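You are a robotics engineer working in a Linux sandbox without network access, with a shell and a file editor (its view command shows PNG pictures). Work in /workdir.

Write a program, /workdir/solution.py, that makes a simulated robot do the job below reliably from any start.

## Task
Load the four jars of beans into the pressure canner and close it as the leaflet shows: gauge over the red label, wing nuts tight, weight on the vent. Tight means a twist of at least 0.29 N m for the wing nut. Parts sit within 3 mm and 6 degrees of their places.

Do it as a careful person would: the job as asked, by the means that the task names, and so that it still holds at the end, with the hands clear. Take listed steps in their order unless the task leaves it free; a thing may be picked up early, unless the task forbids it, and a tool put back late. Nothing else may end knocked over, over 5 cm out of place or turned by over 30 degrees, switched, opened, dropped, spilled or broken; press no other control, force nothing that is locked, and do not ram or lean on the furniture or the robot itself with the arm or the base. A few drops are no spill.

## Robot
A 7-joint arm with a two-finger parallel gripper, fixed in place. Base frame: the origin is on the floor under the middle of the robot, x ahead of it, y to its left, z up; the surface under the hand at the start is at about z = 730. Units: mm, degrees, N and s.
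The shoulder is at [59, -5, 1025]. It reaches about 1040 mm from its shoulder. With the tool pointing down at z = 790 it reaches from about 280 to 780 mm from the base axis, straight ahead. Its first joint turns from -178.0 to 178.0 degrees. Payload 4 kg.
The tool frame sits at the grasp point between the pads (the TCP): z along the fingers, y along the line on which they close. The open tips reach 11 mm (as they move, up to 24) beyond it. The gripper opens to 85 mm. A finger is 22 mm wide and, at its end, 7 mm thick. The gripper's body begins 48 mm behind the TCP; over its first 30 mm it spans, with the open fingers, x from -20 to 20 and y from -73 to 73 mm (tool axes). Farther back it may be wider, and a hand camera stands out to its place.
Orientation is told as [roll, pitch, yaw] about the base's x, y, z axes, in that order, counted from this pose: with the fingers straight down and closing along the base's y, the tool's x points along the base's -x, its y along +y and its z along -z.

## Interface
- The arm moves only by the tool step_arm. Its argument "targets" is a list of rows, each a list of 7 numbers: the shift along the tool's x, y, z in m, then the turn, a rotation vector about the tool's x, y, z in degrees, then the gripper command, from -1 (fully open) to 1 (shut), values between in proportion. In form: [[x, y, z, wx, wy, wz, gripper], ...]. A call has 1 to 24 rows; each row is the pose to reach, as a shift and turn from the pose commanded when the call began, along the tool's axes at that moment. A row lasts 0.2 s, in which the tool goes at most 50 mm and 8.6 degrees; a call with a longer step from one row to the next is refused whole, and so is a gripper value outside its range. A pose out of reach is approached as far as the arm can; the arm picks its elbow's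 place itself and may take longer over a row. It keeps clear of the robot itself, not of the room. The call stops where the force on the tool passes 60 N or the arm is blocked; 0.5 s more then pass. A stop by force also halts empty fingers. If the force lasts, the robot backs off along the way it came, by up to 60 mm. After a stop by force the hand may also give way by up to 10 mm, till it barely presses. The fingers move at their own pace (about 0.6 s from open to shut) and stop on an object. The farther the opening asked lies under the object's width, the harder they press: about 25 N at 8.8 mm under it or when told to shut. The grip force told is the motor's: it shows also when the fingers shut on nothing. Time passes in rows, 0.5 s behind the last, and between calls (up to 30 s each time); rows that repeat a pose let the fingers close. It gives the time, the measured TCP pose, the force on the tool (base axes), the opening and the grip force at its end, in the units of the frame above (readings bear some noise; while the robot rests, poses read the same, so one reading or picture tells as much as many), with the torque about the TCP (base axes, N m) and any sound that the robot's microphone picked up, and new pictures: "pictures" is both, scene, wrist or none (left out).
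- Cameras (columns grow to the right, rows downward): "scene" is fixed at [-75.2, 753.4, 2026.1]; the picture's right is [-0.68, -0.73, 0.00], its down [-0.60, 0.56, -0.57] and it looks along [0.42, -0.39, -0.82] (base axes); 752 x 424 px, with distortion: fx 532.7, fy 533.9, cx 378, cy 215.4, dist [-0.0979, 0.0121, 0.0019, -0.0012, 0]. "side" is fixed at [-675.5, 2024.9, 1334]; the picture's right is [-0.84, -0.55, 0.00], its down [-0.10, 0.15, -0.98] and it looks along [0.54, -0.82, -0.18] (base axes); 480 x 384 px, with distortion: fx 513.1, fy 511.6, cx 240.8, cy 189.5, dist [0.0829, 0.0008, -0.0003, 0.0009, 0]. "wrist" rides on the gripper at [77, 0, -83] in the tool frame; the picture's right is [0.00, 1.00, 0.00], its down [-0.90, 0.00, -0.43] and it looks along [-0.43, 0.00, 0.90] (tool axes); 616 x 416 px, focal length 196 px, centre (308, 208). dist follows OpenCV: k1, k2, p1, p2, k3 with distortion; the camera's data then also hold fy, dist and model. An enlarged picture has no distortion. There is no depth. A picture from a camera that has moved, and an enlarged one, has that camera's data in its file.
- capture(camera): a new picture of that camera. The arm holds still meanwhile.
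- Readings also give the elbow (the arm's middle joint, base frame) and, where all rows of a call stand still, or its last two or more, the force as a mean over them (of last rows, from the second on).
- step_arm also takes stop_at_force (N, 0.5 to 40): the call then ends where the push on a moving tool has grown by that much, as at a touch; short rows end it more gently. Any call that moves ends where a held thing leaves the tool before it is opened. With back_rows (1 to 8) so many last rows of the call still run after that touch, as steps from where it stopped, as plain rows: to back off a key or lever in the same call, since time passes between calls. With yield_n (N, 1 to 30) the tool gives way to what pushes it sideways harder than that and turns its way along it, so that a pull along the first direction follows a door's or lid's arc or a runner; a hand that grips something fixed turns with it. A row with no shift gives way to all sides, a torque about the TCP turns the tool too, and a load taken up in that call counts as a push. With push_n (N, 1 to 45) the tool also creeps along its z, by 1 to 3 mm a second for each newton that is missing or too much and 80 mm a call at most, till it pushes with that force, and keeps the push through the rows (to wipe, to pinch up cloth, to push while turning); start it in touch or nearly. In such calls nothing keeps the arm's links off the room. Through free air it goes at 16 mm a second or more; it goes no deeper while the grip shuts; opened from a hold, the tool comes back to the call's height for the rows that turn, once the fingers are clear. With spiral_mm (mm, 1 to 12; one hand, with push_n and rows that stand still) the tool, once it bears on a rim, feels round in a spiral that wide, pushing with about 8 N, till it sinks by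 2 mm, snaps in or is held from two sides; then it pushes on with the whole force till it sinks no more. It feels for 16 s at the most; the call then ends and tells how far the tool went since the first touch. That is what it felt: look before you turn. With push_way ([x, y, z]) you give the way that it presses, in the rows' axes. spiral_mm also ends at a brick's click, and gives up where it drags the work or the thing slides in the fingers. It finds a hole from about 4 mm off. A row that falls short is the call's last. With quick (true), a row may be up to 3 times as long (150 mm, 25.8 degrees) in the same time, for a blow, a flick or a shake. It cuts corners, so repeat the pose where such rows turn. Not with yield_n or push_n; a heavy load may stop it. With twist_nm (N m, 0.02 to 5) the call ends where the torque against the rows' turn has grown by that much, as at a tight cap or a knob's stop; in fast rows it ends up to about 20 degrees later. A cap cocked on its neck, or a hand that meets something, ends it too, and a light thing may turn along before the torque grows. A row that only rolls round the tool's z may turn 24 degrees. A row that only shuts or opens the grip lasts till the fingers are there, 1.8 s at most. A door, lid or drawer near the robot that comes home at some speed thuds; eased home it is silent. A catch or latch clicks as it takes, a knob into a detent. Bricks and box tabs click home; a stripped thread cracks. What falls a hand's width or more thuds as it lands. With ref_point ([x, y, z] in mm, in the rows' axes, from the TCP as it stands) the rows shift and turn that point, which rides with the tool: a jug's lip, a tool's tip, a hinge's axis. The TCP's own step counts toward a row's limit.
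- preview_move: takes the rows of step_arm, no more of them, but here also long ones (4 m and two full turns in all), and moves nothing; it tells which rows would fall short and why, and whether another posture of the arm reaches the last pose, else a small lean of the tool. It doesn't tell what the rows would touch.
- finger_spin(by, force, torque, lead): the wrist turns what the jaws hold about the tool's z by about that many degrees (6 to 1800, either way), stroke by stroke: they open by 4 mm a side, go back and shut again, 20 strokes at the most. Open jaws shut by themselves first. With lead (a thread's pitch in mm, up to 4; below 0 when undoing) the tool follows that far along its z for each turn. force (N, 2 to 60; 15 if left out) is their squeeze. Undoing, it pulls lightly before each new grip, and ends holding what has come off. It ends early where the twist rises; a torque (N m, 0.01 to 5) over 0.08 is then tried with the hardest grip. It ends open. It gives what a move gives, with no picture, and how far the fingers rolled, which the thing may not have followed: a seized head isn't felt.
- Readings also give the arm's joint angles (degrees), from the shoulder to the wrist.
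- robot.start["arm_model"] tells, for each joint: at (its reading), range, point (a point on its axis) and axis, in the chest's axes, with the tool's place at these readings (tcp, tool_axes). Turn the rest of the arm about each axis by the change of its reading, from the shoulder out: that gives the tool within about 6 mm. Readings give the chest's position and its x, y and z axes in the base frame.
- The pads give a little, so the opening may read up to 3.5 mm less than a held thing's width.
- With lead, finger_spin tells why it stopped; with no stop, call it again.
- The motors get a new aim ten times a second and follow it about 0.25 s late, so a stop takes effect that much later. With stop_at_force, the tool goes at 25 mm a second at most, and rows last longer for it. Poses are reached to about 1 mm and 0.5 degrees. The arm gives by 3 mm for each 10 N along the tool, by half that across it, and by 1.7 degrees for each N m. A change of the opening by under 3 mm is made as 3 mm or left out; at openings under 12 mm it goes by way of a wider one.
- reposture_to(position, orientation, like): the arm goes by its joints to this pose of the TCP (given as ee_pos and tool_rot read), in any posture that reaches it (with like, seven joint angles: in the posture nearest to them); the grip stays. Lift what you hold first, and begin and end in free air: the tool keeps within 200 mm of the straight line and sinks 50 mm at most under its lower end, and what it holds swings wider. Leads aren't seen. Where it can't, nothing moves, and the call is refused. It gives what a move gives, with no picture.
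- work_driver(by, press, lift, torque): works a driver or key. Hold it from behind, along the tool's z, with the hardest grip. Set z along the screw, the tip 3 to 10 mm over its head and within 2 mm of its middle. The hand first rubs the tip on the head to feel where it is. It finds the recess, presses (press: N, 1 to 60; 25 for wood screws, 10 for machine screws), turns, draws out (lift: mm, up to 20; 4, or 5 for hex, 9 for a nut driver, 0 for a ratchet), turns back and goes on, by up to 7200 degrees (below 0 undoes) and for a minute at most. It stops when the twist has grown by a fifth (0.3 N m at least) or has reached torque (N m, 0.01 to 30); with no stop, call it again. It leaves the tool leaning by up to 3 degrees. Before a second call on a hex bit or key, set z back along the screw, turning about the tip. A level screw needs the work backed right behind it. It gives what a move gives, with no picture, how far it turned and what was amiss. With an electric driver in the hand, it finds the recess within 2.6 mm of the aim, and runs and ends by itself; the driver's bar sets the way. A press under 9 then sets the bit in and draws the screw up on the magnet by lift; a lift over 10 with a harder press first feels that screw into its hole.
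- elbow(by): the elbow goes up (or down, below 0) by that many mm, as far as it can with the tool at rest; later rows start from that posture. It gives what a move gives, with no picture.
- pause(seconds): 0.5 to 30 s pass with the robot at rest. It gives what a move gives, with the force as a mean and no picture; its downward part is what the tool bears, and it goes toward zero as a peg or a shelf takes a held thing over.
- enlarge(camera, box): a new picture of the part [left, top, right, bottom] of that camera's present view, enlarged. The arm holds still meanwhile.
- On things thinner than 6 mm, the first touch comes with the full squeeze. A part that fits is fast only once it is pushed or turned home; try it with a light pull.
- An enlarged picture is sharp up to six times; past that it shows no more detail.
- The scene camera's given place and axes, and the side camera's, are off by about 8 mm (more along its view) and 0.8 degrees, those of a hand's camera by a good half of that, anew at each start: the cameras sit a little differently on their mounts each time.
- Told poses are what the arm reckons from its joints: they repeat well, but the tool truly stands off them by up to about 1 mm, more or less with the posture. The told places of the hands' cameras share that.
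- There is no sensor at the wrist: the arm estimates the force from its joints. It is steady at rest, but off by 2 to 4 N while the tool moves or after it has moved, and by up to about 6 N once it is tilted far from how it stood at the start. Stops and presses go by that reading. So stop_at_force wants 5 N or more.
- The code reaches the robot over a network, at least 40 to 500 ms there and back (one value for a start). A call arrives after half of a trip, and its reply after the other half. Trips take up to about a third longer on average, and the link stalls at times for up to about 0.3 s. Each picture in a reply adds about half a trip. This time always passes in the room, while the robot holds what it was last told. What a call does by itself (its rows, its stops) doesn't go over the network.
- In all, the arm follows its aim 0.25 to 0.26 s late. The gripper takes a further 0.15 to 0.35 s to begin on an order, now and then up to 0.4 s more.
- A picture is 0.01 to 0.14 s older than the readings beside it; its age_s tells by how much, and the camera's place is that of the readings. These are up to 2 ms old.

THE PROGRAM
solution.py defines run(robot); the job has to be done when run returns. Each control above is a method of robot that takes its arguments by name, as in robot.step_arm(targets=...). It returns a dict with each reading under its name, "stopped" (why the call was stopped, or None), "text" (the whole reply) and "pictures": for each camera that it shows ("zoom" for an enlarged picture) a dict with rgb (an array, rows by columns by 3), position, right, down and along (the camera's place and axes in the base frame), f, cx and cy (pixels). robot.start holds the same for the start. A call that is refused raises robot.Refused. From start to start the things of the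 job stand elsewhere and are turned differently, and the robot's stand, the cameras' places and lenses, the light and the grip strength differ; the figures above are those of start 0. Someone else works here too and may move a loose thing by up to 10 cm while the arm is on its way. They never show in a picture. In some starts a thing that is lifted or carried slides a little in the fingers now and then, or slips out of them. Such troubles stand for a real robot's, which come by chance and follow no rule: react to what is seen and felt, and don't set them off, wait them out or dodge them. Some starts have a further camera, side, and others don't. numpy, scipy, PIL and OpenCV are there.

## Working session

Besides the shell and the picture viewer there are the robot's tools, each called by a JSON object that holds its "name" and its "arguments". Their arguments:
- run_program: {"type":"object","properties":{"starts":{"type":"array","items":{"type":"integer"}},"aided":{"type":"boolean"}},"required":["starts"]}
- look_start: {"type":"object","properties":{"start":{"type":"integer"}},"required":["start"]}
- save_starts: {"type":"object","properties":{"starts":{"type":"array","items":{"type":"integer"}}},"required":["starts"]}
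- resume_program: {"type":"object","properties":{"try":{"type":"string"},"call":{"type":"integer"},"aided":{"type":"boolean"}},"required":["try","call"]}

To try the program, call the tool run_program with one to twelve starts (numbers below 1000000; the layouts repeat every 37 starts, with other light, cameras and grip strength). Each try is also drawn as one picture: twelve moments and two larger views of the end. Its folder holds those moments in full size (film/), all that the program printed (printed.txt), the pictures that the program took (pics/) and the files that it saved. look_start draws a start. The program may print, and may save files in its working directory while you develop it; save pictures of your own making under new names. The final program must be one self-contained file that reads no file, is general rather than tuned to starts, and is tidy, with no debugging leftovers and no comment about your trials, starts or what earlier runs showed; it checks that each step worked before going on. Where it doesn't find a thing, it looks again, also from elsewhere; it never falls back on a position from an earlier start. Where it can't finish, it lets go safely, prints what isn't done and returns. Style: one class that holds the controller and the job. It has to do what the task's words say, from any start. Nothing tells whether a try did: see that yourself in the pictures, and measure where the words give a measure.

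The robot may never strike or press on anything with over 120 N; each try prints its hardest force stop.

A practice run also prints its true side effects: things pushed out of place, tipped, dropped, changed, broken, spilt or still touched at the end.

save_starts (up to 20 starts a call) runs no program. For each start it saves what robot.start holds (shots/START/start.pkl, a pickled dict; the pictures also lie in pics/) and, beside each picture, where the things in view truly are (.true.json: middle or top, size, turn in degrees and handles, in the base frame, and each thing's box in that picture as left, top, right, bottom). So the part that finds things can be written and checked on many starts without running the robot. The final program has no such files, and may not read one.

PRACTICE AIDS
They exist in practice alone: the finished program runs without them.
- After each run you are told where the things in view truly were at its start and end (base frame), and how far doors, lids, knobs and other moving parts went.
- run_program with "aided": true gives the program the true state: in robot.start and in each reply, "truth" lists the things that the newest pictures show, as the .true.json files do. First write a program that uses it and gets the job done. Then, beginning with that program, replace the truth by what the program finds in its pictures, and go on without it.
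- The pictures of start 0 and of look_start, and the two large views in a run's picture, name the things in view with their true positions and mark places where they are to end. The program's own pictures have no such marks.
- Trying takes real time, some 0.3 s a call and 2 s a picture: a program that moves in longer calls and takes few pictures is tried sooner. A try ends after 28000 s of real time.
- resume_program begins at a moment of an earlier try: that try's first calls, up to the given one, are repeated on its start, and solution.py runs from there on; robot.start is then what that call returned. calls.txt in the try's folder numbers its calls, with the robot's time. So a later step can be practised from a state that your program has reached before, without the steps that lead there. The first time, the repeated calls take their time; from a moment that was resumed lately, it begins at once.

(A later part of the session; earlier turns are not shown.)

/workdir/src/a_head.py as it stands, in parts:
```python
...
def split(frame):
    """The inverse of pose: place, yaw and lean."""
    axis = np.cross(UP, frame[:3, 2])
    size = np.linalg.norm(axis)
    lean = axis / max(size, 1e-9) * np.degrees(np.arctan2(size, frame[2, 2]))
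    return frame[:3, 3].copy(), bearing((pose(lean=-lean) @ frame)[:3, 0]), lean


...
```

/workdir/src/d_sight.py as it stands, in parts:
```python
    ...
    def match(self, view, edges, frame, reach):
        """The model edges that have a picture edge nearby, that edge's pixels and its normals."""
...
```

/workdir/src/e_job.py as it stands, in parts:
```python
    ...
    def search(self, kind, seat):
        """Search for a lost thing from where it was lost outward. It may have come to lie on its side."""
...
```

{"name": "run_program", "arguments": {"starts": [81,82,83,84,85,86,87,88,89,90], "aided": true}}

```text
start 81: the program ran to its end; ended at 1613 s after 730 calls; force stops 0; side effects: none; picture: runs/057_start81/film.png
truly, at the start (base frame, mm): canner pot middle [478.0, 542.0, 813.0], turned 130.0 degrees; jar rack middle [270.0, 794.0, 792.0], turned -156.0 degrees; bean jar middle [61.0, 696.0, 782.0], turned -173.0 degrees; bean jar middle [131.0, 621.0, 782.0], turned -46.0 degrees; bean jar middle [201.0, 527.0, 782.0], turned 105.0 degrees; bean jar middle [278.0, 456.0, 782.0], turned -56.0 degrees; canner lid middle [726.0, 335.0, 768.0], turned -42.0 degrees; vent weight middle [590.0, 166.0, 750.0], turned 150.0 degrees; wing nut middle [454.0, 302.0, 742.0], turned -63.0 degrees; wing nut middle [392.0, 353.0, 742.0], turned 75.0 degrees; wing nut middle [528.0, 249.0, 742.0], turned -86.0 degrees
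truly, at the end (base frame, mm): canner pot middle [478.0, 542.0, 813.0], turned 130.0 degrees; jar rack middle [492.0, 554.0, 798.0], turned -140.0 degrees; bean jar middle [497.0, 613.0, 796.0], turned -174.0 degrees; bean jar middle [431.0, 560.0, 796.0], turned -140.0 degrees; bean jar middle [488.0, 494.0, 796.0], turned 113.0 degrees; bean jar middle [551.0, 549.0, 796.0], turned -127.0 degrees; canner lid middle [479.0, 544.0, 906.0], turned 130.0 degrees; vent weight middle [445.0, 515.0, 923.0], turned 178.0 degrees; wing nut middle [469.0, 685.0, 895.0], turned 40.0 degrees; wing nut middle [390.0, 469.0, 895.0], turned 43.0 degrees; wing nut middle [617.0, 508.0, 895.0], turned -153.0 degrees
DONE 1613.2

start 82: the program ran to its end; ended at 1469 s after 739 calls; force stops 0; side effects: none; picture: runs/057_start82/film.png
truly, at the start (base frame, mm): canner pot middle [493.0, 401.0, 813.0], turned 52.0 degrees; jar rack middle [313.0, 625.0, 792.0], turned -40.0 degrees; bean jar middle [78.0, 539.0, 782.0], turned -92.0 degrees; bean jar middle [149.0, 485.0, 782.0], turned -38.0 degrees; bean jar middle [219.0, 422.0, 782.0], turned -9.0 degrees; bean jar middle [312.0, 274.0, 782.0], turned -178.0 degrees; canner lid middle [790.0, 249.0, 768.0], turned -32.0 degrees; vent weight middle [749.0, 12.0, 750.0], turned -26.0 degrees; wing nut middle [395.0, 234.0, 742.0], turned 131.0 degrees; wing nut middle [570.0, 162.0, 742.0], turned -131.0 degrees; wing nut middle [540.0, 88.0, 742.0], turned 90.0 degrees
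truly, at the end (base frame, mm): canner pot middle [492.0, 402.0, 813.0], turned 51.0 degrees; jar rack middle [507.0, 391.0, 798.0], turned -39.0 degrees; bean jar middle [500.0, 450.0, 796.0], turned -88.0 degrees; bean jar middle [513.0, 332.0, 796.0], turned -13.0 degrees; bean jar middle [446.0, 384.0, 796.0], turned -72.0 degrees; bean jar middle [565.0, 398.0, 796.0], turned 137.0 degrees; canner lid middle [492.0, 401.0, 906.0], turned 51.0 degrees; vent weight middle [456.0, 429.0, 923.0], turned 9.0 degrees; wing nut middle [630.0, 438.0, 895.0], turned 37.0 degrees; wing nut middle [403.0, 475.0, 895.0], turned -147.0 degrees; wing nut middle [485.0, 259.0, 895.0], turned 13.0 degrees
DONE 1469.0

start 83: the program ran to its end; ended at 1569 s after 729 calls; force stops 0; side effects: none; picture: runs/057_start83/film.png
truly, at the start (base frame, mm): canner pot middle [427.0, 478.0, 813.0], turned -43.0 degrees; jar rack middle [189.0, 748.0, 792.0], turned -143.0 degrees; bean jar middle [8.0, 669.0, 782.0], turned 132.0 degrees; bean jar middle [77.0, 583.0, 782.0], turned 21.0 degrees; bean jar middle [163.0, 515.0, 782.0], turned -143.0 degrees; bean jar middle [206.0, 401.0, 782.0], turned 94.0 degrees; canner lid middle [704.0, 276.0, 768.0], turned 3.0 degrees; vent weight middle [642.0, 19.0, 750.0], turned 163.0 degrees; wing nut middle [271.0, 358.0, 742.0], turned -120.0 degrees; wing nut middle [355.0, 300.0, 742.0], turned 92.0 degrees; wing nut middle [570.0, 5.0, 742.0], turned 164.0 degrees
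truly, at the end (base frame, mm): canner pot middle [427.0, 478.0, 813.0], turned -43.0 degrees; jar rack middle [415.0, 466.0, 798.0], turned -133.0 degrees; bean jar middle [412.0, 526.0, 796.0], turned 130.0 degrees; bean jar middle [416.0, 406.0, 796.0], turned 30.0 degrees; bean jar middle [354.0, 464.0, 796.0], turned 137.0 degrees; bean jar middle [475.0, 467.0, 796.0], turned 20.0 degrees; canner lid middle [426.0, 478.0, 906.0], turned -43.0 degrees; vent weight middle [456.0, 511.0, 923.0], turned -156.0 degrees; wing nut middle [452.0, 338.0, 895.0], turned 122.0 degrees; wing nut middle [285.0, 496.0, 895.0], turned -139.0 degrees; wing nut middle [506.0, 562.0, 895.0], turned -153.0 degrees; leaflet middle [439.0, 839.0, 863.0], turned -45.0 degrees
DONE 1568.5

start 84: the program ran to its end; ended at 1815 s after 766 calls; force stops 0; side effects: none; picture: runs/057_start84/film.png
truly, at the start (base frame, mm): canner pot middle [576.0, 459.0, 813.0], turned -47.0 degrees; jar rack middle [401.0, 673.0, 792.0], turned -42.0 degrees; bean jar middle [149.0, 630.0, 782.0], turned -171.0 degrees; bean jar middle [211.0, 550.0, 782.0], turned -47.0 degrees; bean jar middle [286.0, 472.0, 782.0], turned 13.0 degrees; bean jar middle [407.0, 358.0, 782.0], turned 144.0 degrees; canner lid middle [805.0, 246.0, 768.0], turned -57.0 degrees; vent weight middle [734.0, 39.0, 750.0], turned -119.0 degrees; wing nut middle [515.0, 214.0, 742.0], turned 13.0 degrees; wing nut middle [477.0, 310.0, 742.0], turned 141.0 degrees; wing nut middle [607.0, 162.0, 742.0], turned -119.0 degrees
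truly, at the end (base frame, mm): canner pot middle [576.0, 459.0, 813.0], turned -47.0 degrees; jar rack middle [563.0, 447.0, 798.0], turned -48.0 degrees; bean jar middle [622.0, 445.0, 796.0], turned 104.0 degrees; bean jar middle [502.0, 451.0, 796.0], turned -118.0 degrees; bean jar middle [560.0, 386.0, 796.0], turned 28.0 degrees; bean jar middle [566.0, 508.0, 796.0], turned 178.0 degrees; canner lid middle [575.0, 459.0, 906.0], turned -47.0 degrees; vent weight middle [608.0, 490.0, 923.0], turned -79.0 degrees; wing nut middle [436.0, 487.0, 895.0], turned 44.0 degrees; wing nut middle [592.0, 317.0, 895.0], turned 36.0 degrees; wing nut middle [660.0, 537.0, 895.0], turned -171.0 degrees; leaflet middle [604.0, 806.0, 863.0], turned -47.0 degrees
DONE 1814.7

start 85: the program ran to its end; ended at 1909 s after 1074 calls; force stops 0; side effects: cn nut1 on the floor; picture: runs/057_start85/film.png
truly, at the start (base frame, mm): canner pot middle [631.0, 42.0, 813.0], turned -86.0 degrees; jar rack middle [674.0, 341.0, 792.0], turned -150.0 degrees; bean jar middle [442.0, 470.0, 782.0], turned -63.0 degrees; bean jar middle [445.0, 301.0, 782.0], turned -78.0 degrees; bean jar middle [433.0, 176.0, 782.0], turned -15.0 degrees; bean jar middle [400.0, -36.0, 782.0], turned 170.0 degrees; canner lid middle [730.0, -315.0, 768.0], turned -125.0 degrees; vent weight middle [462.0, -390.0, 750.0], turned 92.0 degrees; wing nut middle [419.0, 47.0, 742.0], turned 15.0 degrees; wing nut middle [508.0, -152.0, 742.0], turned -108.0 degrees; wing nut middle [453.0, -458.0, 742.0], turned 101.0 degrees
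truly, at the end (base frame, mm): canner pot middle [632.0, 42.0, 813.0], turned -86.0 degrees; jar rack middle [615.0, 40.0, 798.0], turned -176.0 degrees; bean jar middle [659.0, 1.0, 796.0], turned -151.0 degrees; bean jar middle [653.0, 85.0, 796.0], turned -66.0 degrees; bean jar middle [569.0, 80.0, 796.0], turned -77.0 degrees; bean jar middle [575.0, -4.0, 796.0], turned -64.0 degrees; canner lid middle [601.0, -270.0, 760.0], turned 148.0 degrees; vent weight middle [462.0, -390.0, 750.0], turned 92.0 degrees; wing nut middle [419.0, 47.0, 742.0], turned 15.0 degrees; wing nut middle [217.0, -227.0, 12.0], turned 38.0 degrees; wing nut middle [453.0, -458.0, 742.0], turned 101.0 degrees
FAILED 1074 Not done: lid on, gauge over the label; wing nuts tight; weight on the vent. Cause: the lid could not be taken 1908.9

start 86: the program ran to its end; ended at 1495 s after 729 calls; force stops 0; side effects: none; picture: runs/057_start86/film.png
truly, at the start (base frame, mm): canner pot middle [640.0, 75.0, 813.0], turned -94.0 degrees; jar rack middle [633.0, 350.0, 792.0], turned -90.0 degrees; bean jar middle [455.0, 508.0, 782.0], turned -93.0 degrees; bean jar middle [480.0, 426.0, 782.0], turned -101.0 degrees; bean jar middle [453.0, 306.0, 782.0], turned -68.0 degrees; bean jar middle [441.0, 199.0, 782.0], turned -54.0 degrees; canner lid middle [705.0, -239.0, 768.0], turned 97.0 degrees; vent weight middle [519.0, -124.0, 750.0], turned -154.0 degrees; wing nut middle [420.0, 38.0, 742.0], turned 37.0 degrees; wing nut middle [444.0, 116.0, 742.0], turned -2.0 degrees; wing nut middle [494.0, -259.0, 742.0], turned 153.0 degrees
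truly, at the end (base frame, mm): canner pot middle [640.0, 75.0, 813.0], turned -94.0 degrees; jar rack middle [624.0, 76.0, 798.0], turned -94.0 degrees; bean jar middle [663.0, 31.0, 796.0], turned 169.0 degrees; bean jar middle [669.0, 115.0, 796.0], turned -105.0 degrees; bean jar middle [579.0, 36.0, 796.0], turned -75.0 degrees; bean jar middle [583.0, 120.0, 796.0], turned -135.0 degrees; canner lid middle [640.0, 74.0, 906.0], turned -94.0 degrees; vent weight middle [685.0, 72.0, 923.0], turned -126.0 degrees; wing nut middle [564.0, 195.0, 895.0], turned -1.0 degrees; wing nut middle [548.0, -34.0, 895.0], turned 144.0 degrees; wing nut middle [755.0, 67.0, 895.0], turned 171.0 degrees
DONE 1494.7

start 87: the program ran to its end; ended at 1655 s after 725 calls; force stops 0; side effects: none; picture: runs/057_start87/film.png
truly, at the start (base frame, mm): canner pot middle [515.0, 444.0, 813.0], turned -46.0 degrees; jar rack middle [302.0, 679.0, 792.0], turned -46.0 degrees; bean jar middle [119.0, 704.0, 782.0], turned -45.0 degrees; bean jar middle [146.0, 546.0, 782.0], turned -60.0 degrees; bean jar middle [220.0, 493.0, 782.0], turned 152.0 degrees; bean jar middle [338.0, 358.0, 782.0], turned 78.0 degrees; canner lid middle [736.0, 244.0, 768.0], turned 129.0 degrees; vent weight middle [514.0, 146.0, 750.0], turned 152.0 degrees; wing nut middle [402.0, 298.0, 742.0], turned -41.0 degrees; wing nut middle [489.0, 223.0, 742.0], turned 98.0 degrees; wing nut middle [575.0, 119.0, 742.0], turned 31.0 degrees
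truly, at the end (base frame, mm): canner pot middle [515.0, 443.0, 813.0], turned -46.0 degrees; jar rack middle [502.0, 431.0, 798.0], turned -46.0 degrees; bean jar middle [503.0, 491.0, 796.0], turned -40.0 degrees; bean jar middle [443.0, 431.0, 796.0], turned -132.0 degrees; bean jar middle [562.0, 431.0, 796.0], turned 77.0 degrees; bean jar middle [501.0, 371.0, 796.0], turned -69.0 degrees; canner lid middle [516.0, 443.0, 906.0], turned -46.0 degrees; vent weight middle [548.0, 475.0, 923.0], turned -180.0 degrees; wing nut middle [535.0, 302.0, 895.0], turned -141.0 degrees; wing nut middle [598.0, 523.0, 895.0], turned 21.0 degrees; wing nut middle [374.0, 467.0, 895.0], turned 43.0 degrees
DONE 1655.4

start 88: the program ran to its end; ended at 1653 s after 788 calls; force stops 0; side effects: none; picture: runs/057_start88/film.png
truly, at the start (base frame, mm): canner pot middle [582.0, 67.0, 813.0], turned -93.0 degrees; jar rack middle [660.0, 357.0, 792.0], turned 3.0 degrees; bean jar middle [389.0, 488.0, 782.0], turned -165.0 degrees; bean jar middle [441.0, 386.0, 782.0], turned -96.0 degrees; bean jar middle [423.0, 300.0, 782.0], turned -62.0 degrees; bean jar middle [352.0, 156.0, 782.0], turned 12.0 degrees; canner lid middle [630.0, -242.0, 768.0], turned -98.0 degrees; vent weight middle [426.0, -345.0, 750.0], turned 60.0 degrees; wing nut middle [418.0, 122.0, 742.0], turned 93.0 degrees; wing nut middle [369.0, -177.0, 742.0], turned 57.0 degrees; wing nut middle [367.0, -317.0, 742.0], turned 96.0 degrees
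truly, at the end (base frame, mm): canner pot middle [582.0, 67.0, 813.0], turned -93.0 degrees; jar rack middle [565.0, 69.0, 798.0], turned -3.0 degrees; bean jar middle [520.0, 29.0, 796.0], turned -175.0 degrees; bean jar middle [609.0, 109.0, 796.0], turned -94.0 degrees; bean jar middle [605.0, 24.0, 796.0], turned -128.0 degrees; bean jar middle [525.0, 113.0, 796.0], turned -64.0 degrees; canner lid middle [581.0, 67.0, 906.0], turned -92.0 degrees; vent weight middle [626.0, 65.0, 923.0], turned -46.0 degrees; wing nut middle [492.0, -44.0, 895.0], turned -44.0 degrees; wing nut middle [503.0, 186.0, 895.0], turned 10.0 degrees; wing nut middle [697.0, 62.0, 895.0], turned 155.0 degrees; leaflet middle [911.0, 319.0, 863.0], turned -89.0 degrees
DONE 1653.2

start 89: the program ran to its end; ended at 1740 s after 723 calls; force stops 0; side effects: none; picture: runs/057_start89/film.png
truly, at the start (base frame, mm): canner pot middle [436.0, 486.0, 813.0], turned -44.0 degrees; jar rack middle [248.0, 726.0, 792.0], turned -46.0 degrees; bean jar middle [-18.0, 647.0, 782.0], turned 70.0 degrees; bean jar middle [76.0, 587.0, 782.0], turned -50.0 degrees; bean jar middle [123.0, 500.0, 782.0], turned -21.0 degrees; bean jar middle [234.0, 387.0, 782.0], turned 27.0 degrees; canner lid middle [700.0, 319.0, 768.0], turned -53.0 degrees; vent weight middle [671.0, 79.0, 750.0], turned -178.0 degrees; wing nut middle [373.0, 304.0, 742.0], turned -149.0 degrees; wing nut middle [478.0, 224.0, 742.0], turned 57.0 degrees; wing nut middle [505.0, 152.0, 742.0], turned 118.0 degrees
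truly, at the end (base frame, mm): canner pot middle [436.0, 485.0, 813.0], turned -44.0 degrees; jar rack middle [423.0, 473.0, 798.0], turned -44.0 degrees; bean jar middle [363.0, 472.0, 796.0], turned -21.0 degrees; bean jar middle [482.0, 473.0, 796.0], turned -148.0 degrees; bean jar middle [424.0, 412.0, 796.0], turned -22.0 degrees; bean jar middle [423.0, 532.0, 796.0], turned 54.0 degrees; canner lid middle [436.0, 485.0, 906.0], turned -45.0 degrees; vent weight middle [468.0, 517.0, 923.0], turned -148.0 degrees; wing nut middle [459.0, 344.0, 895.0], turned -63.0 degrees; wing nut middle [516.0, 567.0, 895.0], turned 28.0 degrees; wing nut middle [294.0, 506.0, 895.0], turned -142.0 degrees; leaflet middle [435.0, 862.0, 863.0], turned -41.0 degrees
DONE 1740.2

start 90: the program ran to its end; ended at 1624 s after 715 calls; force stops 0; side effects: none; picture: runs/057_start90/film.png
truly, at the start (base frame, mm): canner pot middle [436.0, 465.0, 813.0], turned -38.0 degrees; jar rack middle [234.0, 695.0, 792.0], turned -56.0 degrees; bean jar middle [-5.0, 666.0, 782.0], turned 28.0 degrees; bean jar middle [64.0, 598.0, 782.0], turned -55.0 degrees; bean jar middle [141.0, 506.0, 782.0], turned -15.0 degrees; bean jar middle [241.0, 368.0, 782.0], turned -53.0 degrees; canner lid middle [698.0, 230.0, 768.0], turned -111.0 degrees; vent weight middle [585.0, -18.0, 750.0], turned -6.0 degrees; wing nut middle [544.0, 95.0, 742.0], turned 126.0 degrees; wing nut middle [466.0, 126.0, 742.0], turned 88.0 degrees; wing nut middle [317.0, 290.0, 742.0], turned 93.0 degrees
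truly, at the end (base frame, mm): canner pot middle [436.0, 465.0, 813.0], turned -38.0 degrees; jar rack middle [425.0, 451.0, 798.0], turned -38.0 degrees; bean jar middle [418.0, 510.0, 796.0], turned 31.0 degrees; bean jar middle [432.0, 392.0, 796.0], turned -42.0 degrees; bean jar middle [365.0, 444.0, 796.0], turned -95.0 degrees; bean jar middle [484.0, 458.0, 796.0], turned -111.0 degrees; canner lid middle [436.0, 464.0, 906.0], turned -38.0 degrees; vent weight middle [464.0, 500.0, 923.0], turned 48.0 degrees; wing nut middle [508.0, 555.0, 895.0], turned -158.0 degrees; wing nut middle [293.0, 470.0, 895.0], turned 48.0 degrees; wing nut middle [474.0, 327.0, 895.0], turned -160.0 degrees; leaflet middle [468.0, 834.0, 863.0], turned -49.0 degrees
DONE 1623.4
```

```bash
cd /workdir; awk '$1>=215 && $1<=400' runs/057_start85/dev.txt | cut -c1-220 | head -70; grep -H -E "MISHAP|MISSED|LOST|TURN|FOUND|SOUND|not seen|false stop|fork stopped|NUT|RECONFIRM|PUT BACK" runs/057_*/dev.txt | grep -v start85 | cut -c1-170 | sed 's/runs.057_//;s/.dev.txt//' | head -40
```

```text
 217   measure jar 0.82 [ 0.1 -0.   0. ] [ 0.  0. -0.] true[-0.3  1.4  0.3] tilt 0/0
 219   hold jar 0.79 [0.2 0.1 0. ] [ 0.  0. -0.] true[-0.6  1.3  0.3] tilt 0/0
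 221 held jar 0.89 was 0.85 0 [0. 0. 0.] [ 0.2 -0.1  0. ] true[-1.1  1.4 -0. ] tilt 0/0
 226 held jar 0.72 was 0.69 0 [0.1 0.1 0.1] [ 0.5 -0.4 -0. ] true[-0.8  0.9 -0.1] tilt 0/0
 231 held jar 0.68 was 0.62 0 [ 0.1  0.1 -0. ] [ 0.5 -0.6 -0. ] true[-0.2  1.6  0.3] tilt 0/0
 235 held jar 0.71 was 0.71 0 [ 0.2 -0.1  0.2] [-0.6 -0.2  0. ] true[-0.7  1.2  0.4] tilt 0/0
 235 seat jar 0 [ 0.3 -0.1  0.3] [ 0.1 -0.1 -0.1] [-2.6, -1.6, 6.1]
 238   measure jar 0.8 [ 0.2 -0.4  0. ] [0. 0. 0.] true[-0.6  1.   0.3] tilt 0/0
 238 placed jar [ 0.2 -0.4  0. ] [0. 0. 0.]
 238 TURN jar 122.5 57.2 False [ 485.2 -118.6  764.3] -168.8950286303663 [-0.  0.  0.] [542.2 282.2 764.3] -100.00000000000001 [ 0. -0.  0.]
 245   measure jar 0.78 [ 0.   0.  -0.5] [ 0. -0. -0.] true[-0.9  1.   0.7] tilt 90/90
 249   measure jar 0.69 [-0.4  0.  -0.1] [-0.   0.7  0. ] true[-0.7  0.8  0.7] tilt 90/90
 251   hold jar 0.66 [-0.3  0.  -0.1] [-0.  0.  0.] true[-0.7  1.2  0.7] tilt 90/90
 253 held jar 0.72 was 0.72 0 [-0. -0. -0.] [ 0.8 -0.2  0. ] true[-0.6  1.2  0.5] tilt 90/90
 258 held jar 0.65 was 0.62 0 [-0.1 -0.  -0.1] [ 1.  -0.1 -0. ] true[-0.4  0.7  0.2] tilt 90/90
 261 down [-0.5 -0.2  0.7] [-0.2 -0.2  0. ] true[-0.9  0.1 44.7] tilt 90/90
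 263 TURN jar 21.2 57.2 True [542.8 286.  762.9] 80.0 [-39.4   6.9   0. ] [539.2 244.5 797.5] -80.00000000000001 [-49.2  -8.7   0. ]
 272   measure jar 0.77 [-0.4  0.   0.9] [ 0.  -0.7 -0. ] true[-1.3  0.9  0.7] tilt 90/90
 276   measure jar 0.85 [-2.   0.   0.1] [-0.   1.6  0. ] true[-1.8  0.9  0.7] tilt 90/90
 278   hold jar 0.86 [5.6 0.  0.1] [ 0.  -3.8 -0. ] true[1.4 0.6 0.7] tilt 90/90
 280 held jar 0.88 was 0.88 0 [-0.   0.1 -0. ] [ 0.1 -0.   0. ] true[ 0.7 -0.4  0.4] tilt 90/90
 286 held jar 0.76 was 0.21 0 [ 0.2 -0.2 -0.5] [-1.1  1.1 -0. ] true[-1.6  0.   0.5] tilt 2/1
 289 down [-0.1 -0.1  0.5] [ 0.1 -0.   0.2] true[-0.9  0.2 44.8] tilt 2/0
 291 plan jar 2.8 15 [-2.1  7.7  0. ] [540.  240.  729.7] [60.6, 67.4, 34.3, 55.1, 12.1, 90.4, -119.3]
 303   measure jar 0.81 [-0.4 -0.2  0. ] [ 0. -0. -0.] true[-0.5  1.5  0.3] tilt 0/0
 305   hold jar 0.8 [0.1 0.2 0. ] [ 0. -0. -0.] true[-0.6  1.3  0.3] tilt 0/0
 307 held jar 0.88 was 0.88 0 [ 0.  0. -0.] [ 0.2 -0.1  0. ] true[-0.7  1.2  0.8] tilt 0/0
 312 held jar 0.82 was 0.82 0 [ 0.1 -0.  -0. ] [ 0.  -0.1 -0. ] true[-0.7  1.   0.5] tilt 0/0
 317 held jar 0.83 was 0.68 0 [ 0.2  0.1 -0. ] [ 0.2 -0.4  0. ] true[-0.6  0.9  0.2] tilt 0/0
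 322 held jar 0.79 was 0.54 0 [-0.1 -0.   0.1] [-0.1 -0.2 -0. ] true[-0.5  1.1  0.3] tilt 0/0
 322 seat jar 0 [ 0.8  0.  -0. ] [-0.1 -0.2 -0.2] [-0.6, -1.2, 4.0]
 325   measure jar 0.79 [0.7 0.  0. ] [0. 0. 0.] true[-0.6  1.1  0.3] tilt 0/0
 325 placed jar [0.7 0.  0. ] [0. 0. 0.]
 325 plan lid 14.7 90 [ 4. -3.  0.] [ 716.6 -306.7  729.7] [-0.4, 39.6, -6.3, 78.3, 10.7, 68.4, 39.4]
 339   measure lid 0.78 [0.2 0.1 0. ] [ 0.  0. -0.] true[0.1 0.9 0.3] tilt 0/0
 341   hold lid 0.77 [-0.8 -0.5 -0.1] [ 0.   0.  -0.2] true[-0.   1.   0.4] tilt 0/0
 343 held lid 0.96 was 0.07 7 [ -1.7   0.5 -23. ] [3.  0.  0.1] true[0.3 0.9 1.3] tilt 0/0
 348 canner [ 0.7 -0.1  0. ] -0.1
 349   STOP 609.8 stopped in row 18: the held thing left the tool; the commanded pose is now the measured one
 349   SOUND 609.8 heard: thud
 349 MISHAP the lid slipped [ 553.8  -83.1 1060.2] stopped in row 18: the held thing left the tool; the commanded pose is now the measured one
 350   SOUND 610.9 heard: thud
 350 EMPTY 0.0
 354 FOUND lid [614.5  39.8 861.4] 3.7334778798114776 [0. 0. 0.] true[ -29.9 -310.9 -139.4] tilt 174/0
 354 plan lid 16.9 90 [0. 0. 0.] [614.5  39.8 861.4] [-3.1, 13.2, -8.9, 85.9, 2.7, 60.6, -2.1]
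 361 LOST lid
 366 FOUND lid [614.6  40.1 861.3] 3.6309593272275924 [0. 0. 0.] true[ -30.1 -311.1 -139.3] tilt 174/0
 366 plan lid 16.9 90 [0. 0. 0.] [614.6  40.1 861.3] [-2.2, 13.4, -7.9, 85.6, 2.6, 60.9, -2.2]
 371 LOST lid
 376 FOUND lid [614.4  39.8 861.4] 3.7644148431230575 [0. 0. 0.] true[ -29.9 -310.9 -139.4] tilt 174/0
 376 plan lid 16.1 90 [0. 0. 0.] [614.4  39.8 861.4] [-1.3, 13.2, -7.0, 85.6, 2.3, 60.9, -2.2]
 381 LOST lid
 386 FOUND lid [614.4  39.8 861.5] 3.5368780673652647 [0. 0. 0.] true[ -29.9 -310.8 -139.5] tilt 174/0
 386 plan lid 16.8 90 [0. 0. 0.] [614.4  39.8 861.5] [-2.2, 13.5, -7.9, 85.5, 2.4, 60.8, -2.2]
 391 LOST lid
 396 FOUND lid [614.6  39.9 861.3] 3.6342289468757656 [0. 0. 0.] true[ -30.1 -310.9 -139.3] tilt 174/0
 396 plan lid 16.9 90 [0. 0. 0.] [614.6  39.9 861.3] [-1.0, 13.3, -7.1, 85.6, 2.8, 61.0, -2.5]
start82: 121 MISSED jar [ 2.   0.5 20.2]
start84: 254 MISHAP the lid slipped [736.6 209.6 827.8] stopped in row 9: the held thing left the tool; the commanded pose is now the measured one
start87: 396 false stop [-0.1  0.   0.6  0.4 -0.1  0.2] [-0.3, -1.0, 2.0]
start88: 713   SOUND 1530.7 heard: thud
start88: 713 MISHAP the weight slipped [ 424.8 -344.2  979.8] stopped in row 6: the held thing left the tool; the commanded pose is now the measured one
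start88: 720 FOUND weight [ 440.2 -316.7  745. ] -62.460206593003996 [ 41.6 -79.8   0. ] true[ 0.5 -0.   1. ] tilt 90/90
start88: 720 TURN weight 46.9 31.2 True [ 420.1 -327.2  757.2] -152.460206593004 [ 11.6 -22.2   0. ] [ 537.9 -282.   751.9] 80.0 [ 64.  -11.3   0. ]
```

View /workdir/runs/057_start85/film.png

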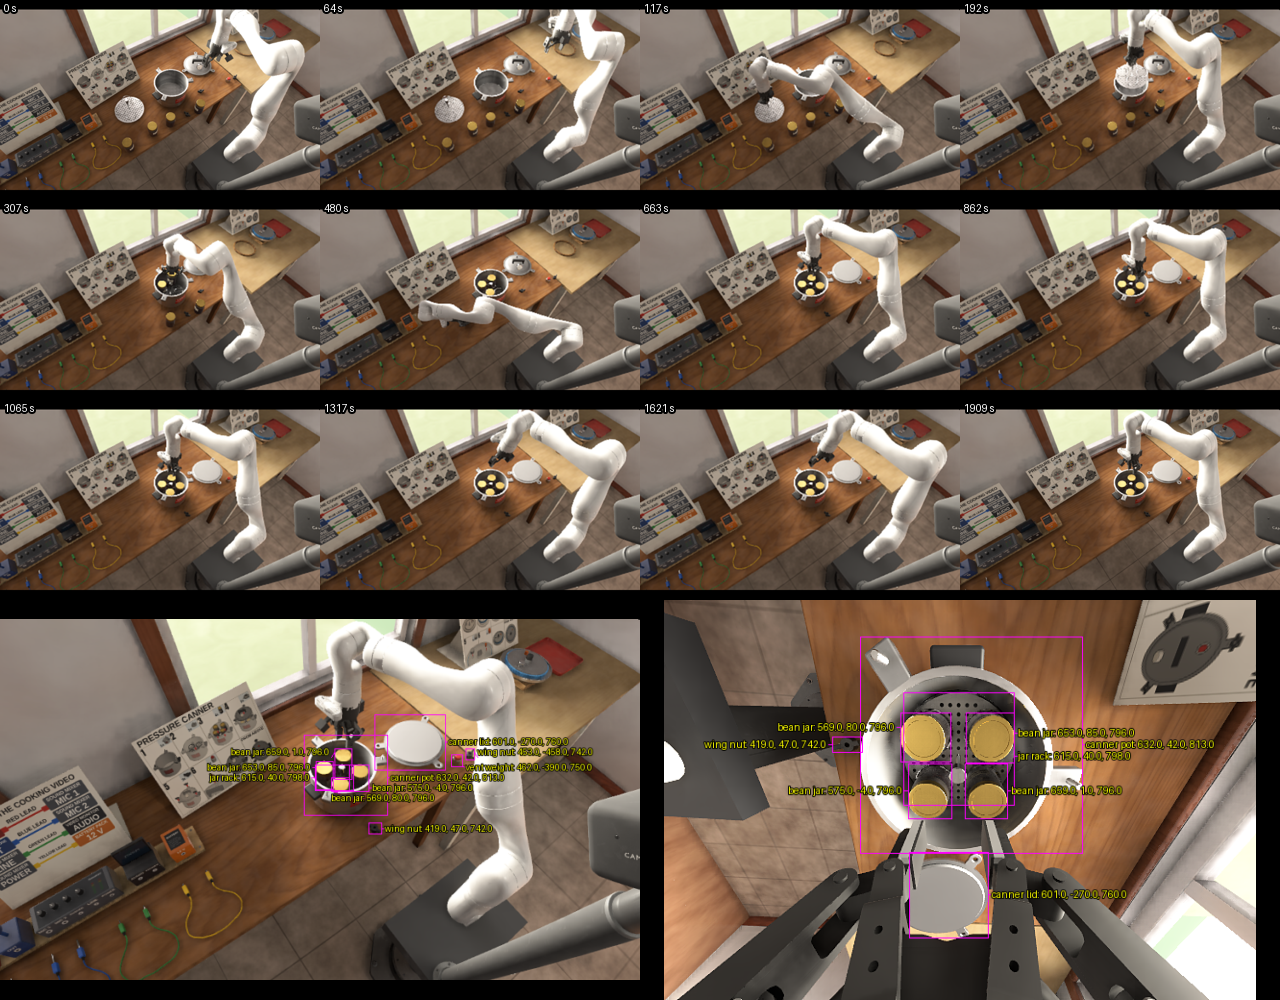

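```bash
cd /workdir; python3 - <<'E'
import glob,re
for f in sorted(glob.glob('runs/04[2-9]*/dev.txt')+glob.glob('runs/05*/dev.txt')):
    L=open(f).read().split('\n')
    n=0
    for i,l in enumerate(L):
        if re.match(r'\s*\d+   hold ',l): n=0
        m=re.match(r'\s*(\d+) held (\w+) ([\d.]+) was ([\d.]+) (\d+) \[(.*?)\] \[(.*?)\]',l)
        if m:
            n+=1
            s=[float(x) for x in m[6].split()]; r=[float(x) for x in m[7].split()]
            if max(map(abs,s))>2.5 or max(map(abs,r))>5:
                nxt=[x for x in L[i+1:i+12] if re.search('MISHAP|placed|down',x)]
                print(f[5:16],m[1],m[2],'look',n,m[3],m[4],s,r,'->',nxt[0][:40] if nxt else '')
E
awk '$1>=60 && $1<=215' runs/057_start85/dev.txt | grep -E "MISHAP|FOUND|MISSED|LOST|SOUND"; awk '$1>=112 && $1<=135' runs/057_start82/dev.txt | cut -c1-200
```

```text
043_start37 404 nut look 2 0.7 0.31 [-0.1, -0.1, 0.1] [-0.4, -1.1, -7.8] ->  415 placed nut [0.4 0.2 0. ] [0.  0.  0
043_start39 300 nut look 2 0.66 0.14 [-0.2, 0.0, 0.6] [-1.8, 0.0, -8.6] ->  311 placed nut [ 0.2 -0.1  0. ] [ 0.   
043_start41 163 jar look 3 0.59 0.28 [-1.0, -0.3, -4.9] [1.4, 1.0, 0.0] ->  170 placed jar [ 0.8 -0.1  0. ] [ 0.  0
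043_start41 281 jar look 2 0.69 0.14 [1.1, -0.0, -4.8] [0.4, 0.6, -0.0] ->  293 placed jar [ 0.3 -0.5  0. ] [0. 0. 
043_start41 564 nut look 9 0.6 0.48 [2.6, 0.1, 2.8] [2.7, -1.4, 0.5] ->  571 placed nut [ 0.2 -0.2  0. ] [0.  0.
043_start42 96 jar look 2 0.62 0.19 [0.2, -0.1, -6.5] [0.2, 0.3, -0.0] ->  108 placed jar [-0.1  0.8  0. ] [ 0.  0
043_start42 235 lid look 2 0.8 0.2 [-1.3, -0.0, -2.7] [-0.1, -0.6, -0.1] ->  246 placed lid [0.4 0.1 0. ] [0.  0.  0
043_start42 406 nut look 2 0.62 0.24 [-0.2, 0.1, 0.2] [-0.4, 0.4, 6.8] ->  424 placed nut [-0.2 -0.4  0. ] [0.  0.
043_start43 124 jar look 3 0.69 0.25 [0.4, -0.6, -3.7] [1.7, -0.4, 0.0] ->  132 placed jar [-0.7 -0.6  0. ] [0. 0. 
043_start43 280 lid look 2 0.82 0.33 [-1.4, 0.1, -4.4] [0.1, -1.4, -0.2] ->  291 placed lid [0.6 0.8 0. ] [ 0.   0. 
043_start43 452 nut look 2 0.64 0.26 [0.4, 0.1, 0.8] [0.1, 0.5, 6.3] ->  464 placed nut [-0.1 -0.1  0. ] [ 0.   
043_start44 292 nut look 2 0.77 0.24 [0.3, -0.0, 0.6] [-0.6, 0.0, -7.9] ->  304 placed nut [0.5 0.1 0. ] [0.  0.  0
043_start44 572 nut look 2 0.61 0.15 [-0.4, 0.1, 0.1] [-1.8, 0.4, -5.2] ->  583 placed nut [-0.6  0.4  0. ] [ 0.   
047_start50 704 weight look 1 0.87 0.13 [-1.4, 0.1, -13.8] [0.4, 0.6, -0.0] ->  719 placed weight [ 0.3 -0.7  0. ] [0. 
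048_start51 96 rack look 2 0.21 0.07 [4.1, -1.3, 0.3] [0.3, -13.1, -0.1] ->  100 MISHAP the rack would not go onto i
048_start51 100 rack look 3 0.22 0.1 [2.9, -2.1, 0.4] [0.1, -13.6, 0.0] ->  100 MISHAP the rack would not go onto i
048_start51 101 rack look 4 0.22 0.09 [3.3, -1.0, 0.6] [-0.2, -13.5, -0.0] ->  108 down [ 0.2  0.2 18.9] [-0.  -0.2  0
048_start51 105 rack look 5 0.22 0.12 [7.8, -0.4, -0.0] [0.2, -10.9, 0.1] ->  108 down [ 0.2  0.2 18.9] [-0.  -0.2  0
048_start51 141 rack look 2 0.23 0.08 [7.3, 1.6, -3.0] [-0.8, -3.1, 0.5] ->  145 MISHAP the rack would not go onto i
048_start51 145 rack look 3 0.28 0.1 [-5.5, -0.5, -5.6] [-0.1, -3.9, 0.6] ->  145 MISHAP the rack would not go onto i
048_start51 146 rack look 4 0.29 0.11 [-6.6, -0.9, -5.1] [0.1, -4.5, 0.5] ->  153 down [-0.8  0.1  4.4] [-0.3  0.3 -0
048_start51 150 rack look 5 0.23 0.14 [2.9, -0.4, -0.7] [-0.6, -5.6, 0.3] ->  153 down [-0.8  0.1  4.4] [-0.3  0.3 -0
048_start51 177 rack look 2 0.87 0.09 [0.1, 0.1, -6.7] [0.0, -1.9, 0.0] ->  188 placed rack [-0.3  0.4  0. ] [ 0.  
048_start51 421 nut look 3 0.61 0.27 [-0.1, 0.1, 0.1] [-0.3, -0.1, -8.0] ->  428 placed nut [ 0.1 -0.   0. ] [0.  0.
048_start51 558 nut look 2 0.6 0.36 [-0.3, -0.0, -0.3] [0.4, -0.8, 5.9] ->  570 placed nut [0.4 0.1 0. ] [0. 0. 1.]
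048_start56 66 rack look 2 0.89 0.4 [-1.1, 0.0, -2.8] [0.1, 0.1, -0.2] ->   77 placed rack [-0.1 -0.4  0. ] [0.  0
048_start56 108 jar look 1 0.79 0.21 [-3.1, 0.5, -18.1] [-0.1, 0.2, 0.0] ->  126 placed jar [-0.1  0.5  0. ] [ 0.  0
048_start56 218 jar look 2 0.76 0.17 [-0.2, -0.1, -5.0] [0.3, 0.9, 0.0] ->  230 placed jar [ 0.1 -0.3  0. ] [0. 0. 
048_start58 78 rack look 2 0.89 0.17 [-0.3, -0.2, -5.2] [0.0, -0.0, -0.2] ->   89 placed rack [0.9 0.2 0. ] [ 0.   0.
048_start58 207 jar look 2 0.76 0.17 [0.7, -0.1, -7.8] [0.4, 2.2, -0.0] ->  219 placed jar [ 0.7 -0.   0. ] [0. 0. 
048_start58 239 lid look 1 0.95 0.1 [-0.1, 0.0, -15.6] [0.3, 0.0, 0.1] ->  260 placed lid [ 0.7 -0.1  0. ] [0. 0. 
048_start59 124 jar look 2 0.69 0.26 [-0.3, 0.0, -3.9] [0.6, 1.8, 0.0] ->  136 placed jar [-0.2  0.6  0. ] [0. 0. 
048_start59 195 jar look 4 0.69 0.26 [1.1, 0.1, -3.3] [0.2, -0.6, 0.0] ->  198 placed jar [-0.2 -0.4  0. ] [ 0.  0
048_start60 71 rack look 2 0.74 0.15 [-1.1, 0.7, -2.9] [-0.3, -0.1, -3.2] ->   82 placed rack [1.5 1.2 0. ] [ 0.   0.
048_start60 192 jar look 3 0.78 0.21 [0.1, 0.5, -4.8] [-2.2, -0.3, 0.0] ->  200 placed jar [-0.   0.3  0. ] [ 0.  0
048_start61 94 rack look 2 0.9 0.21 [-1.2, 0.0, -4.4] [-0.0, -0.6, 0.2] ->  105 placed rack [ 0.4 -0.2  0. ] [ 0.  
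048_start61 124 jar look 2 0.65 0.28 [-0.2, 0.3, -3.7] [-0.9, 0.7, -0.0] ->  136 placed jar [0.5 0.4 0. ] [0. 0. 0.]
048_start61 267 lid look 2 0.89 0.14 [-0.1, 0.1, -8.3] [-0.0, 0.1, -0.1] ->  278 placed lid [ 0.8 -0.2  0. ] [ 0.   
048_start61 296 nut look 2 0.68 0.08 [-0.7, 0.0, -0.0] [-1.6, -0.2, -13.1] ->  308 placed nut [0.2 0.2 0. ] [0. 0. 0.]
048_start62 155 jar look 2 0.81 0.26 [-0.9, 0.1, -8.5] [-0.3, 1.3, -0.0] ->  167 placed jar [-0.6  0.2  0. ] [0. 0. 
052_start59 316 lid look 2 0.73 0.22 [-0.6, 0.0, -4.9] [0.2, 0.1, -0.0] ->  327 placed lid [0.1 0.3 0. ] [ 0.   0. 
052_start74 79 rack look 4 0.93 0.3 [-0.2, 0.0, -5.5] [0.2, 0.0, 0.2] ->   82 placed rack [0.3 0.3 0. ] [0.  0.  
052_start74 205 jar look 2 0.73 0.18 [1.4, -0.4, -5.5] [1.1, 1.3, 0.0] ->  218 placed jar [-0.9  0.6  0. ] [ 0.  0
052_start74 420 nut look 3 0.61 0.17 [-0.1, 0.0, 0.8] [0.0, 0.7, -9.7] ->  427 placed nut [0.2 0.1 0. ] [ 0.  0. -
052_start75 192 jar look 2 0.62 0.2 [-0.4, 0.3, -3.4] [-1.5, 1.2, 0.0] ->  204 placed jar [-0.1 -0.   0. ] [0. 0. 
052_start75 281 nut look 2 0.67 0.02 [-3.0, -0.1, 0.5] [-1.3, 0.9, -1.0] ->  293 placed nut [-0.2 -0.1  0. ] [ 0.   
052_start75 569 nut look 2 0.67 0.19 [-0.3, 0.0, -0.0] [-0.8, 0.4, 10.0] ->  580 placed nut [ 0.1 -0.   0. ] [0. 0. 
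052_start77 221 jar look 2 0.83 0.23 [-0.0, -0.0, -4.9] [-0.4, -2.9, -0.0] ->  233 placed jar [1.1 0.1 0. ] [0. 0. 0.]
052_start77 264 lid look 2 0.84 0.11 [-0.1, -0.2, -4.8] [0.2, 0.2, 0.2] ->  275 placed lid [-0.3 -0.5  0. ] [0.  0.
052_start77 435 nut look 2 0.72 0.39 [0.4, 0.1, 0.6] [-0.2, 0.2, -5.9] ->  447 placed nut [0.1 0.2 0. ] [ 0.   0. 
052_start80 128 jar look 2 0.66 0.22 [-0.2, -0.1, -3.5] [0.7, 2.0, 0.0] ->  140 placed jar [ 0.3 -0.4  0. ] [ 0.  0
052_start80 223 jar look 2 0.75 0.14 [0.5, 0.8, -3.7] [-1.5, 0.8, 0.0] ->  235 placed jar [0.4 0.5 0. ] [0. 0. 0.]
054_start80 2 weight look 1 0.46 0.08 [-0.8, -0.4, -7.7] [0.4, 32.5, 0.1] ->    9 down [ 0.4  0.1 19.3] [-0.1 -0.6 -0
057_start81 256 lid look 2 0.72 0.15 [-2.2, 0.1, -4.3] [-0.1, -5.5, 0.0] ->  267 placed lid [-1.4  0.1  0. ] [0. 0. 
057_start82 277 lid look 2 0.79 0.15 [-1.6, -0.3, -7.3] [0.3, -2.0, 0.2] ->  288 placed lid [-0.4  0.8  0. ] [0. 0. 
057_start84 208 jar look 2 0.64 0.14 [0.1, 0.5, -4.4] [-1.7, 0.3, 0.0] ->  220 placed jar [-0.7  0.4  0. ] [ 0.  0
057_start84 614 nut look 3 0.55 0.52 [-2.4, -0.3, -2.9] [-0.9, -1.9, 0.5] ->  620 placed nut [0.3 0.1 0. ] [0.  0.  0
057_start84 617 nut look 4 0.6 0.38 [-0.2, -0.3, -1.4] [0.1, -7.0, -0.5] ->  620 placed nut [0.3 0.1 0. ] [0.  0.  0
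057_start85 79 rack look 2 0.29 0.16 [4.1, 0.7, -2.9] [-1.2, 4.0, -6.6] ->   83 MISHAP the rack would not go onto i
057_start85 83 rack look 3 0.25 0.14 [2.2, 0.5, -6.7] [-0.4, 0.0, -1.5] ->   83 MISHAP the rack would not go onto i
057_start85 114 rack look 2 0.73 0.14 [-2.3, 0.3, -3.3] [0.2, 0.2, 5.3] ->  125 placed rack [0.8 0.8 0. ] [ 0.   0.
057_start85 343 lid look 1 0.96 0.07 [-1.7, 0.5, -23.0] [3.0, 0.0, 0.1] ->  349 MISHAP the lid slipped [ 553.8  -83
057_start88 113 jar look 1 0.79 0.14 [-7.5, 0.1, -23.1] [-0.0, -0.9, -0.0] ->  130 placed jar [0.3 0.4 0. ] [0. 0. 0.]
057_start88 150 jar look 2 0.72 0.28 [-0.8, -0.4, -4.9] [1.1, -1.9, -0.0] ->  163 placed jar [-0.5  0.2  0. ] [ 0.  0
057_start88 429 nut look 2 0.68 0.35 [0.2, -0.0, 0.3] [1.0, -0.4, 8.3] ->  440 placed nut [0.2 0.2 0. ] [0.  0.  0
057_start90 140 jar look 3 0.69 0.19 [-0.1, 0.1, -7.6] [0.4, 3.6, -0.0] ->  147 placed jar [0.5 0.5 0. ] [ 0.  0. -
057_start90 165 jar look 2 0.72 0.11 [0.2, -0.0, -4.5] [-0.3, 2.3, 0.0] ->  178 placed jar [-0.5  0.3  0. ] [0. 0. 
057_start90 198 jar look 2 0.73 0.2 [0.1, 0.1, -6.4] [-0.6, -1.9, -0.0] ->  210 placed jar [-0.2  0.8  0. ] [0. 0. 
057_start90 416 nut look 2 0.6 0.19 [0.3, 0.0, 0.7] [-0.1, -1.2, -6.7] ->  428 placed nut [0.1 0.1 0. ] [0.  0.  0
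057_start90 563 nut look 2 0.64 0.05 [0.2, 0.0, 1.3] [0.3, 1.0, 6.3] ->  575 placed nut [ 0.  -0.3  0. ] [ 0.   
  83 MISHAP the rack would not go onto its seat [ 613.1   39.4 1002.1] None
 202   SOUND 344.3 heard: thud
 202 MISHAP the jar slipped [ 402.6  -37.9 1023.8] stopped in row 6: the held thing left the tool; the commanded pose is now the measured one
 209 FOUND jar [ 422.4 -130.9  758.3] 101.10497136963372 [-17.3  88.3   0. ] true[-1.4  0.9  0.7] tilt 90/90
 121 MISSED jar [ 2.   0.5 20.2]
 122 plan jar 3.1 90 [ 8. -0.  0.] [ 77.2 540.4 729.6] [54.5, 24.3, -20.6, 105.6, 13.4, 44.2, -17.1]
 131   measure jar 0.84 [0.1 0.1 0. ] [ 0.  0. -0.] true[-0.2 -1.8  0.4] tilt 0/0
 133   hold jar 0.81 [ 0.3 -0.   0. ] [ 0.  0. -0.] true[-0.5 -1.8  0.4] tilt 0/0
 135 held jar 0.83 was 0.82 0 [-0. -0. -0.] [ 0.1  0.2 -0. ] true[-0.5 -1.9  0.7] tilt 0/0
```

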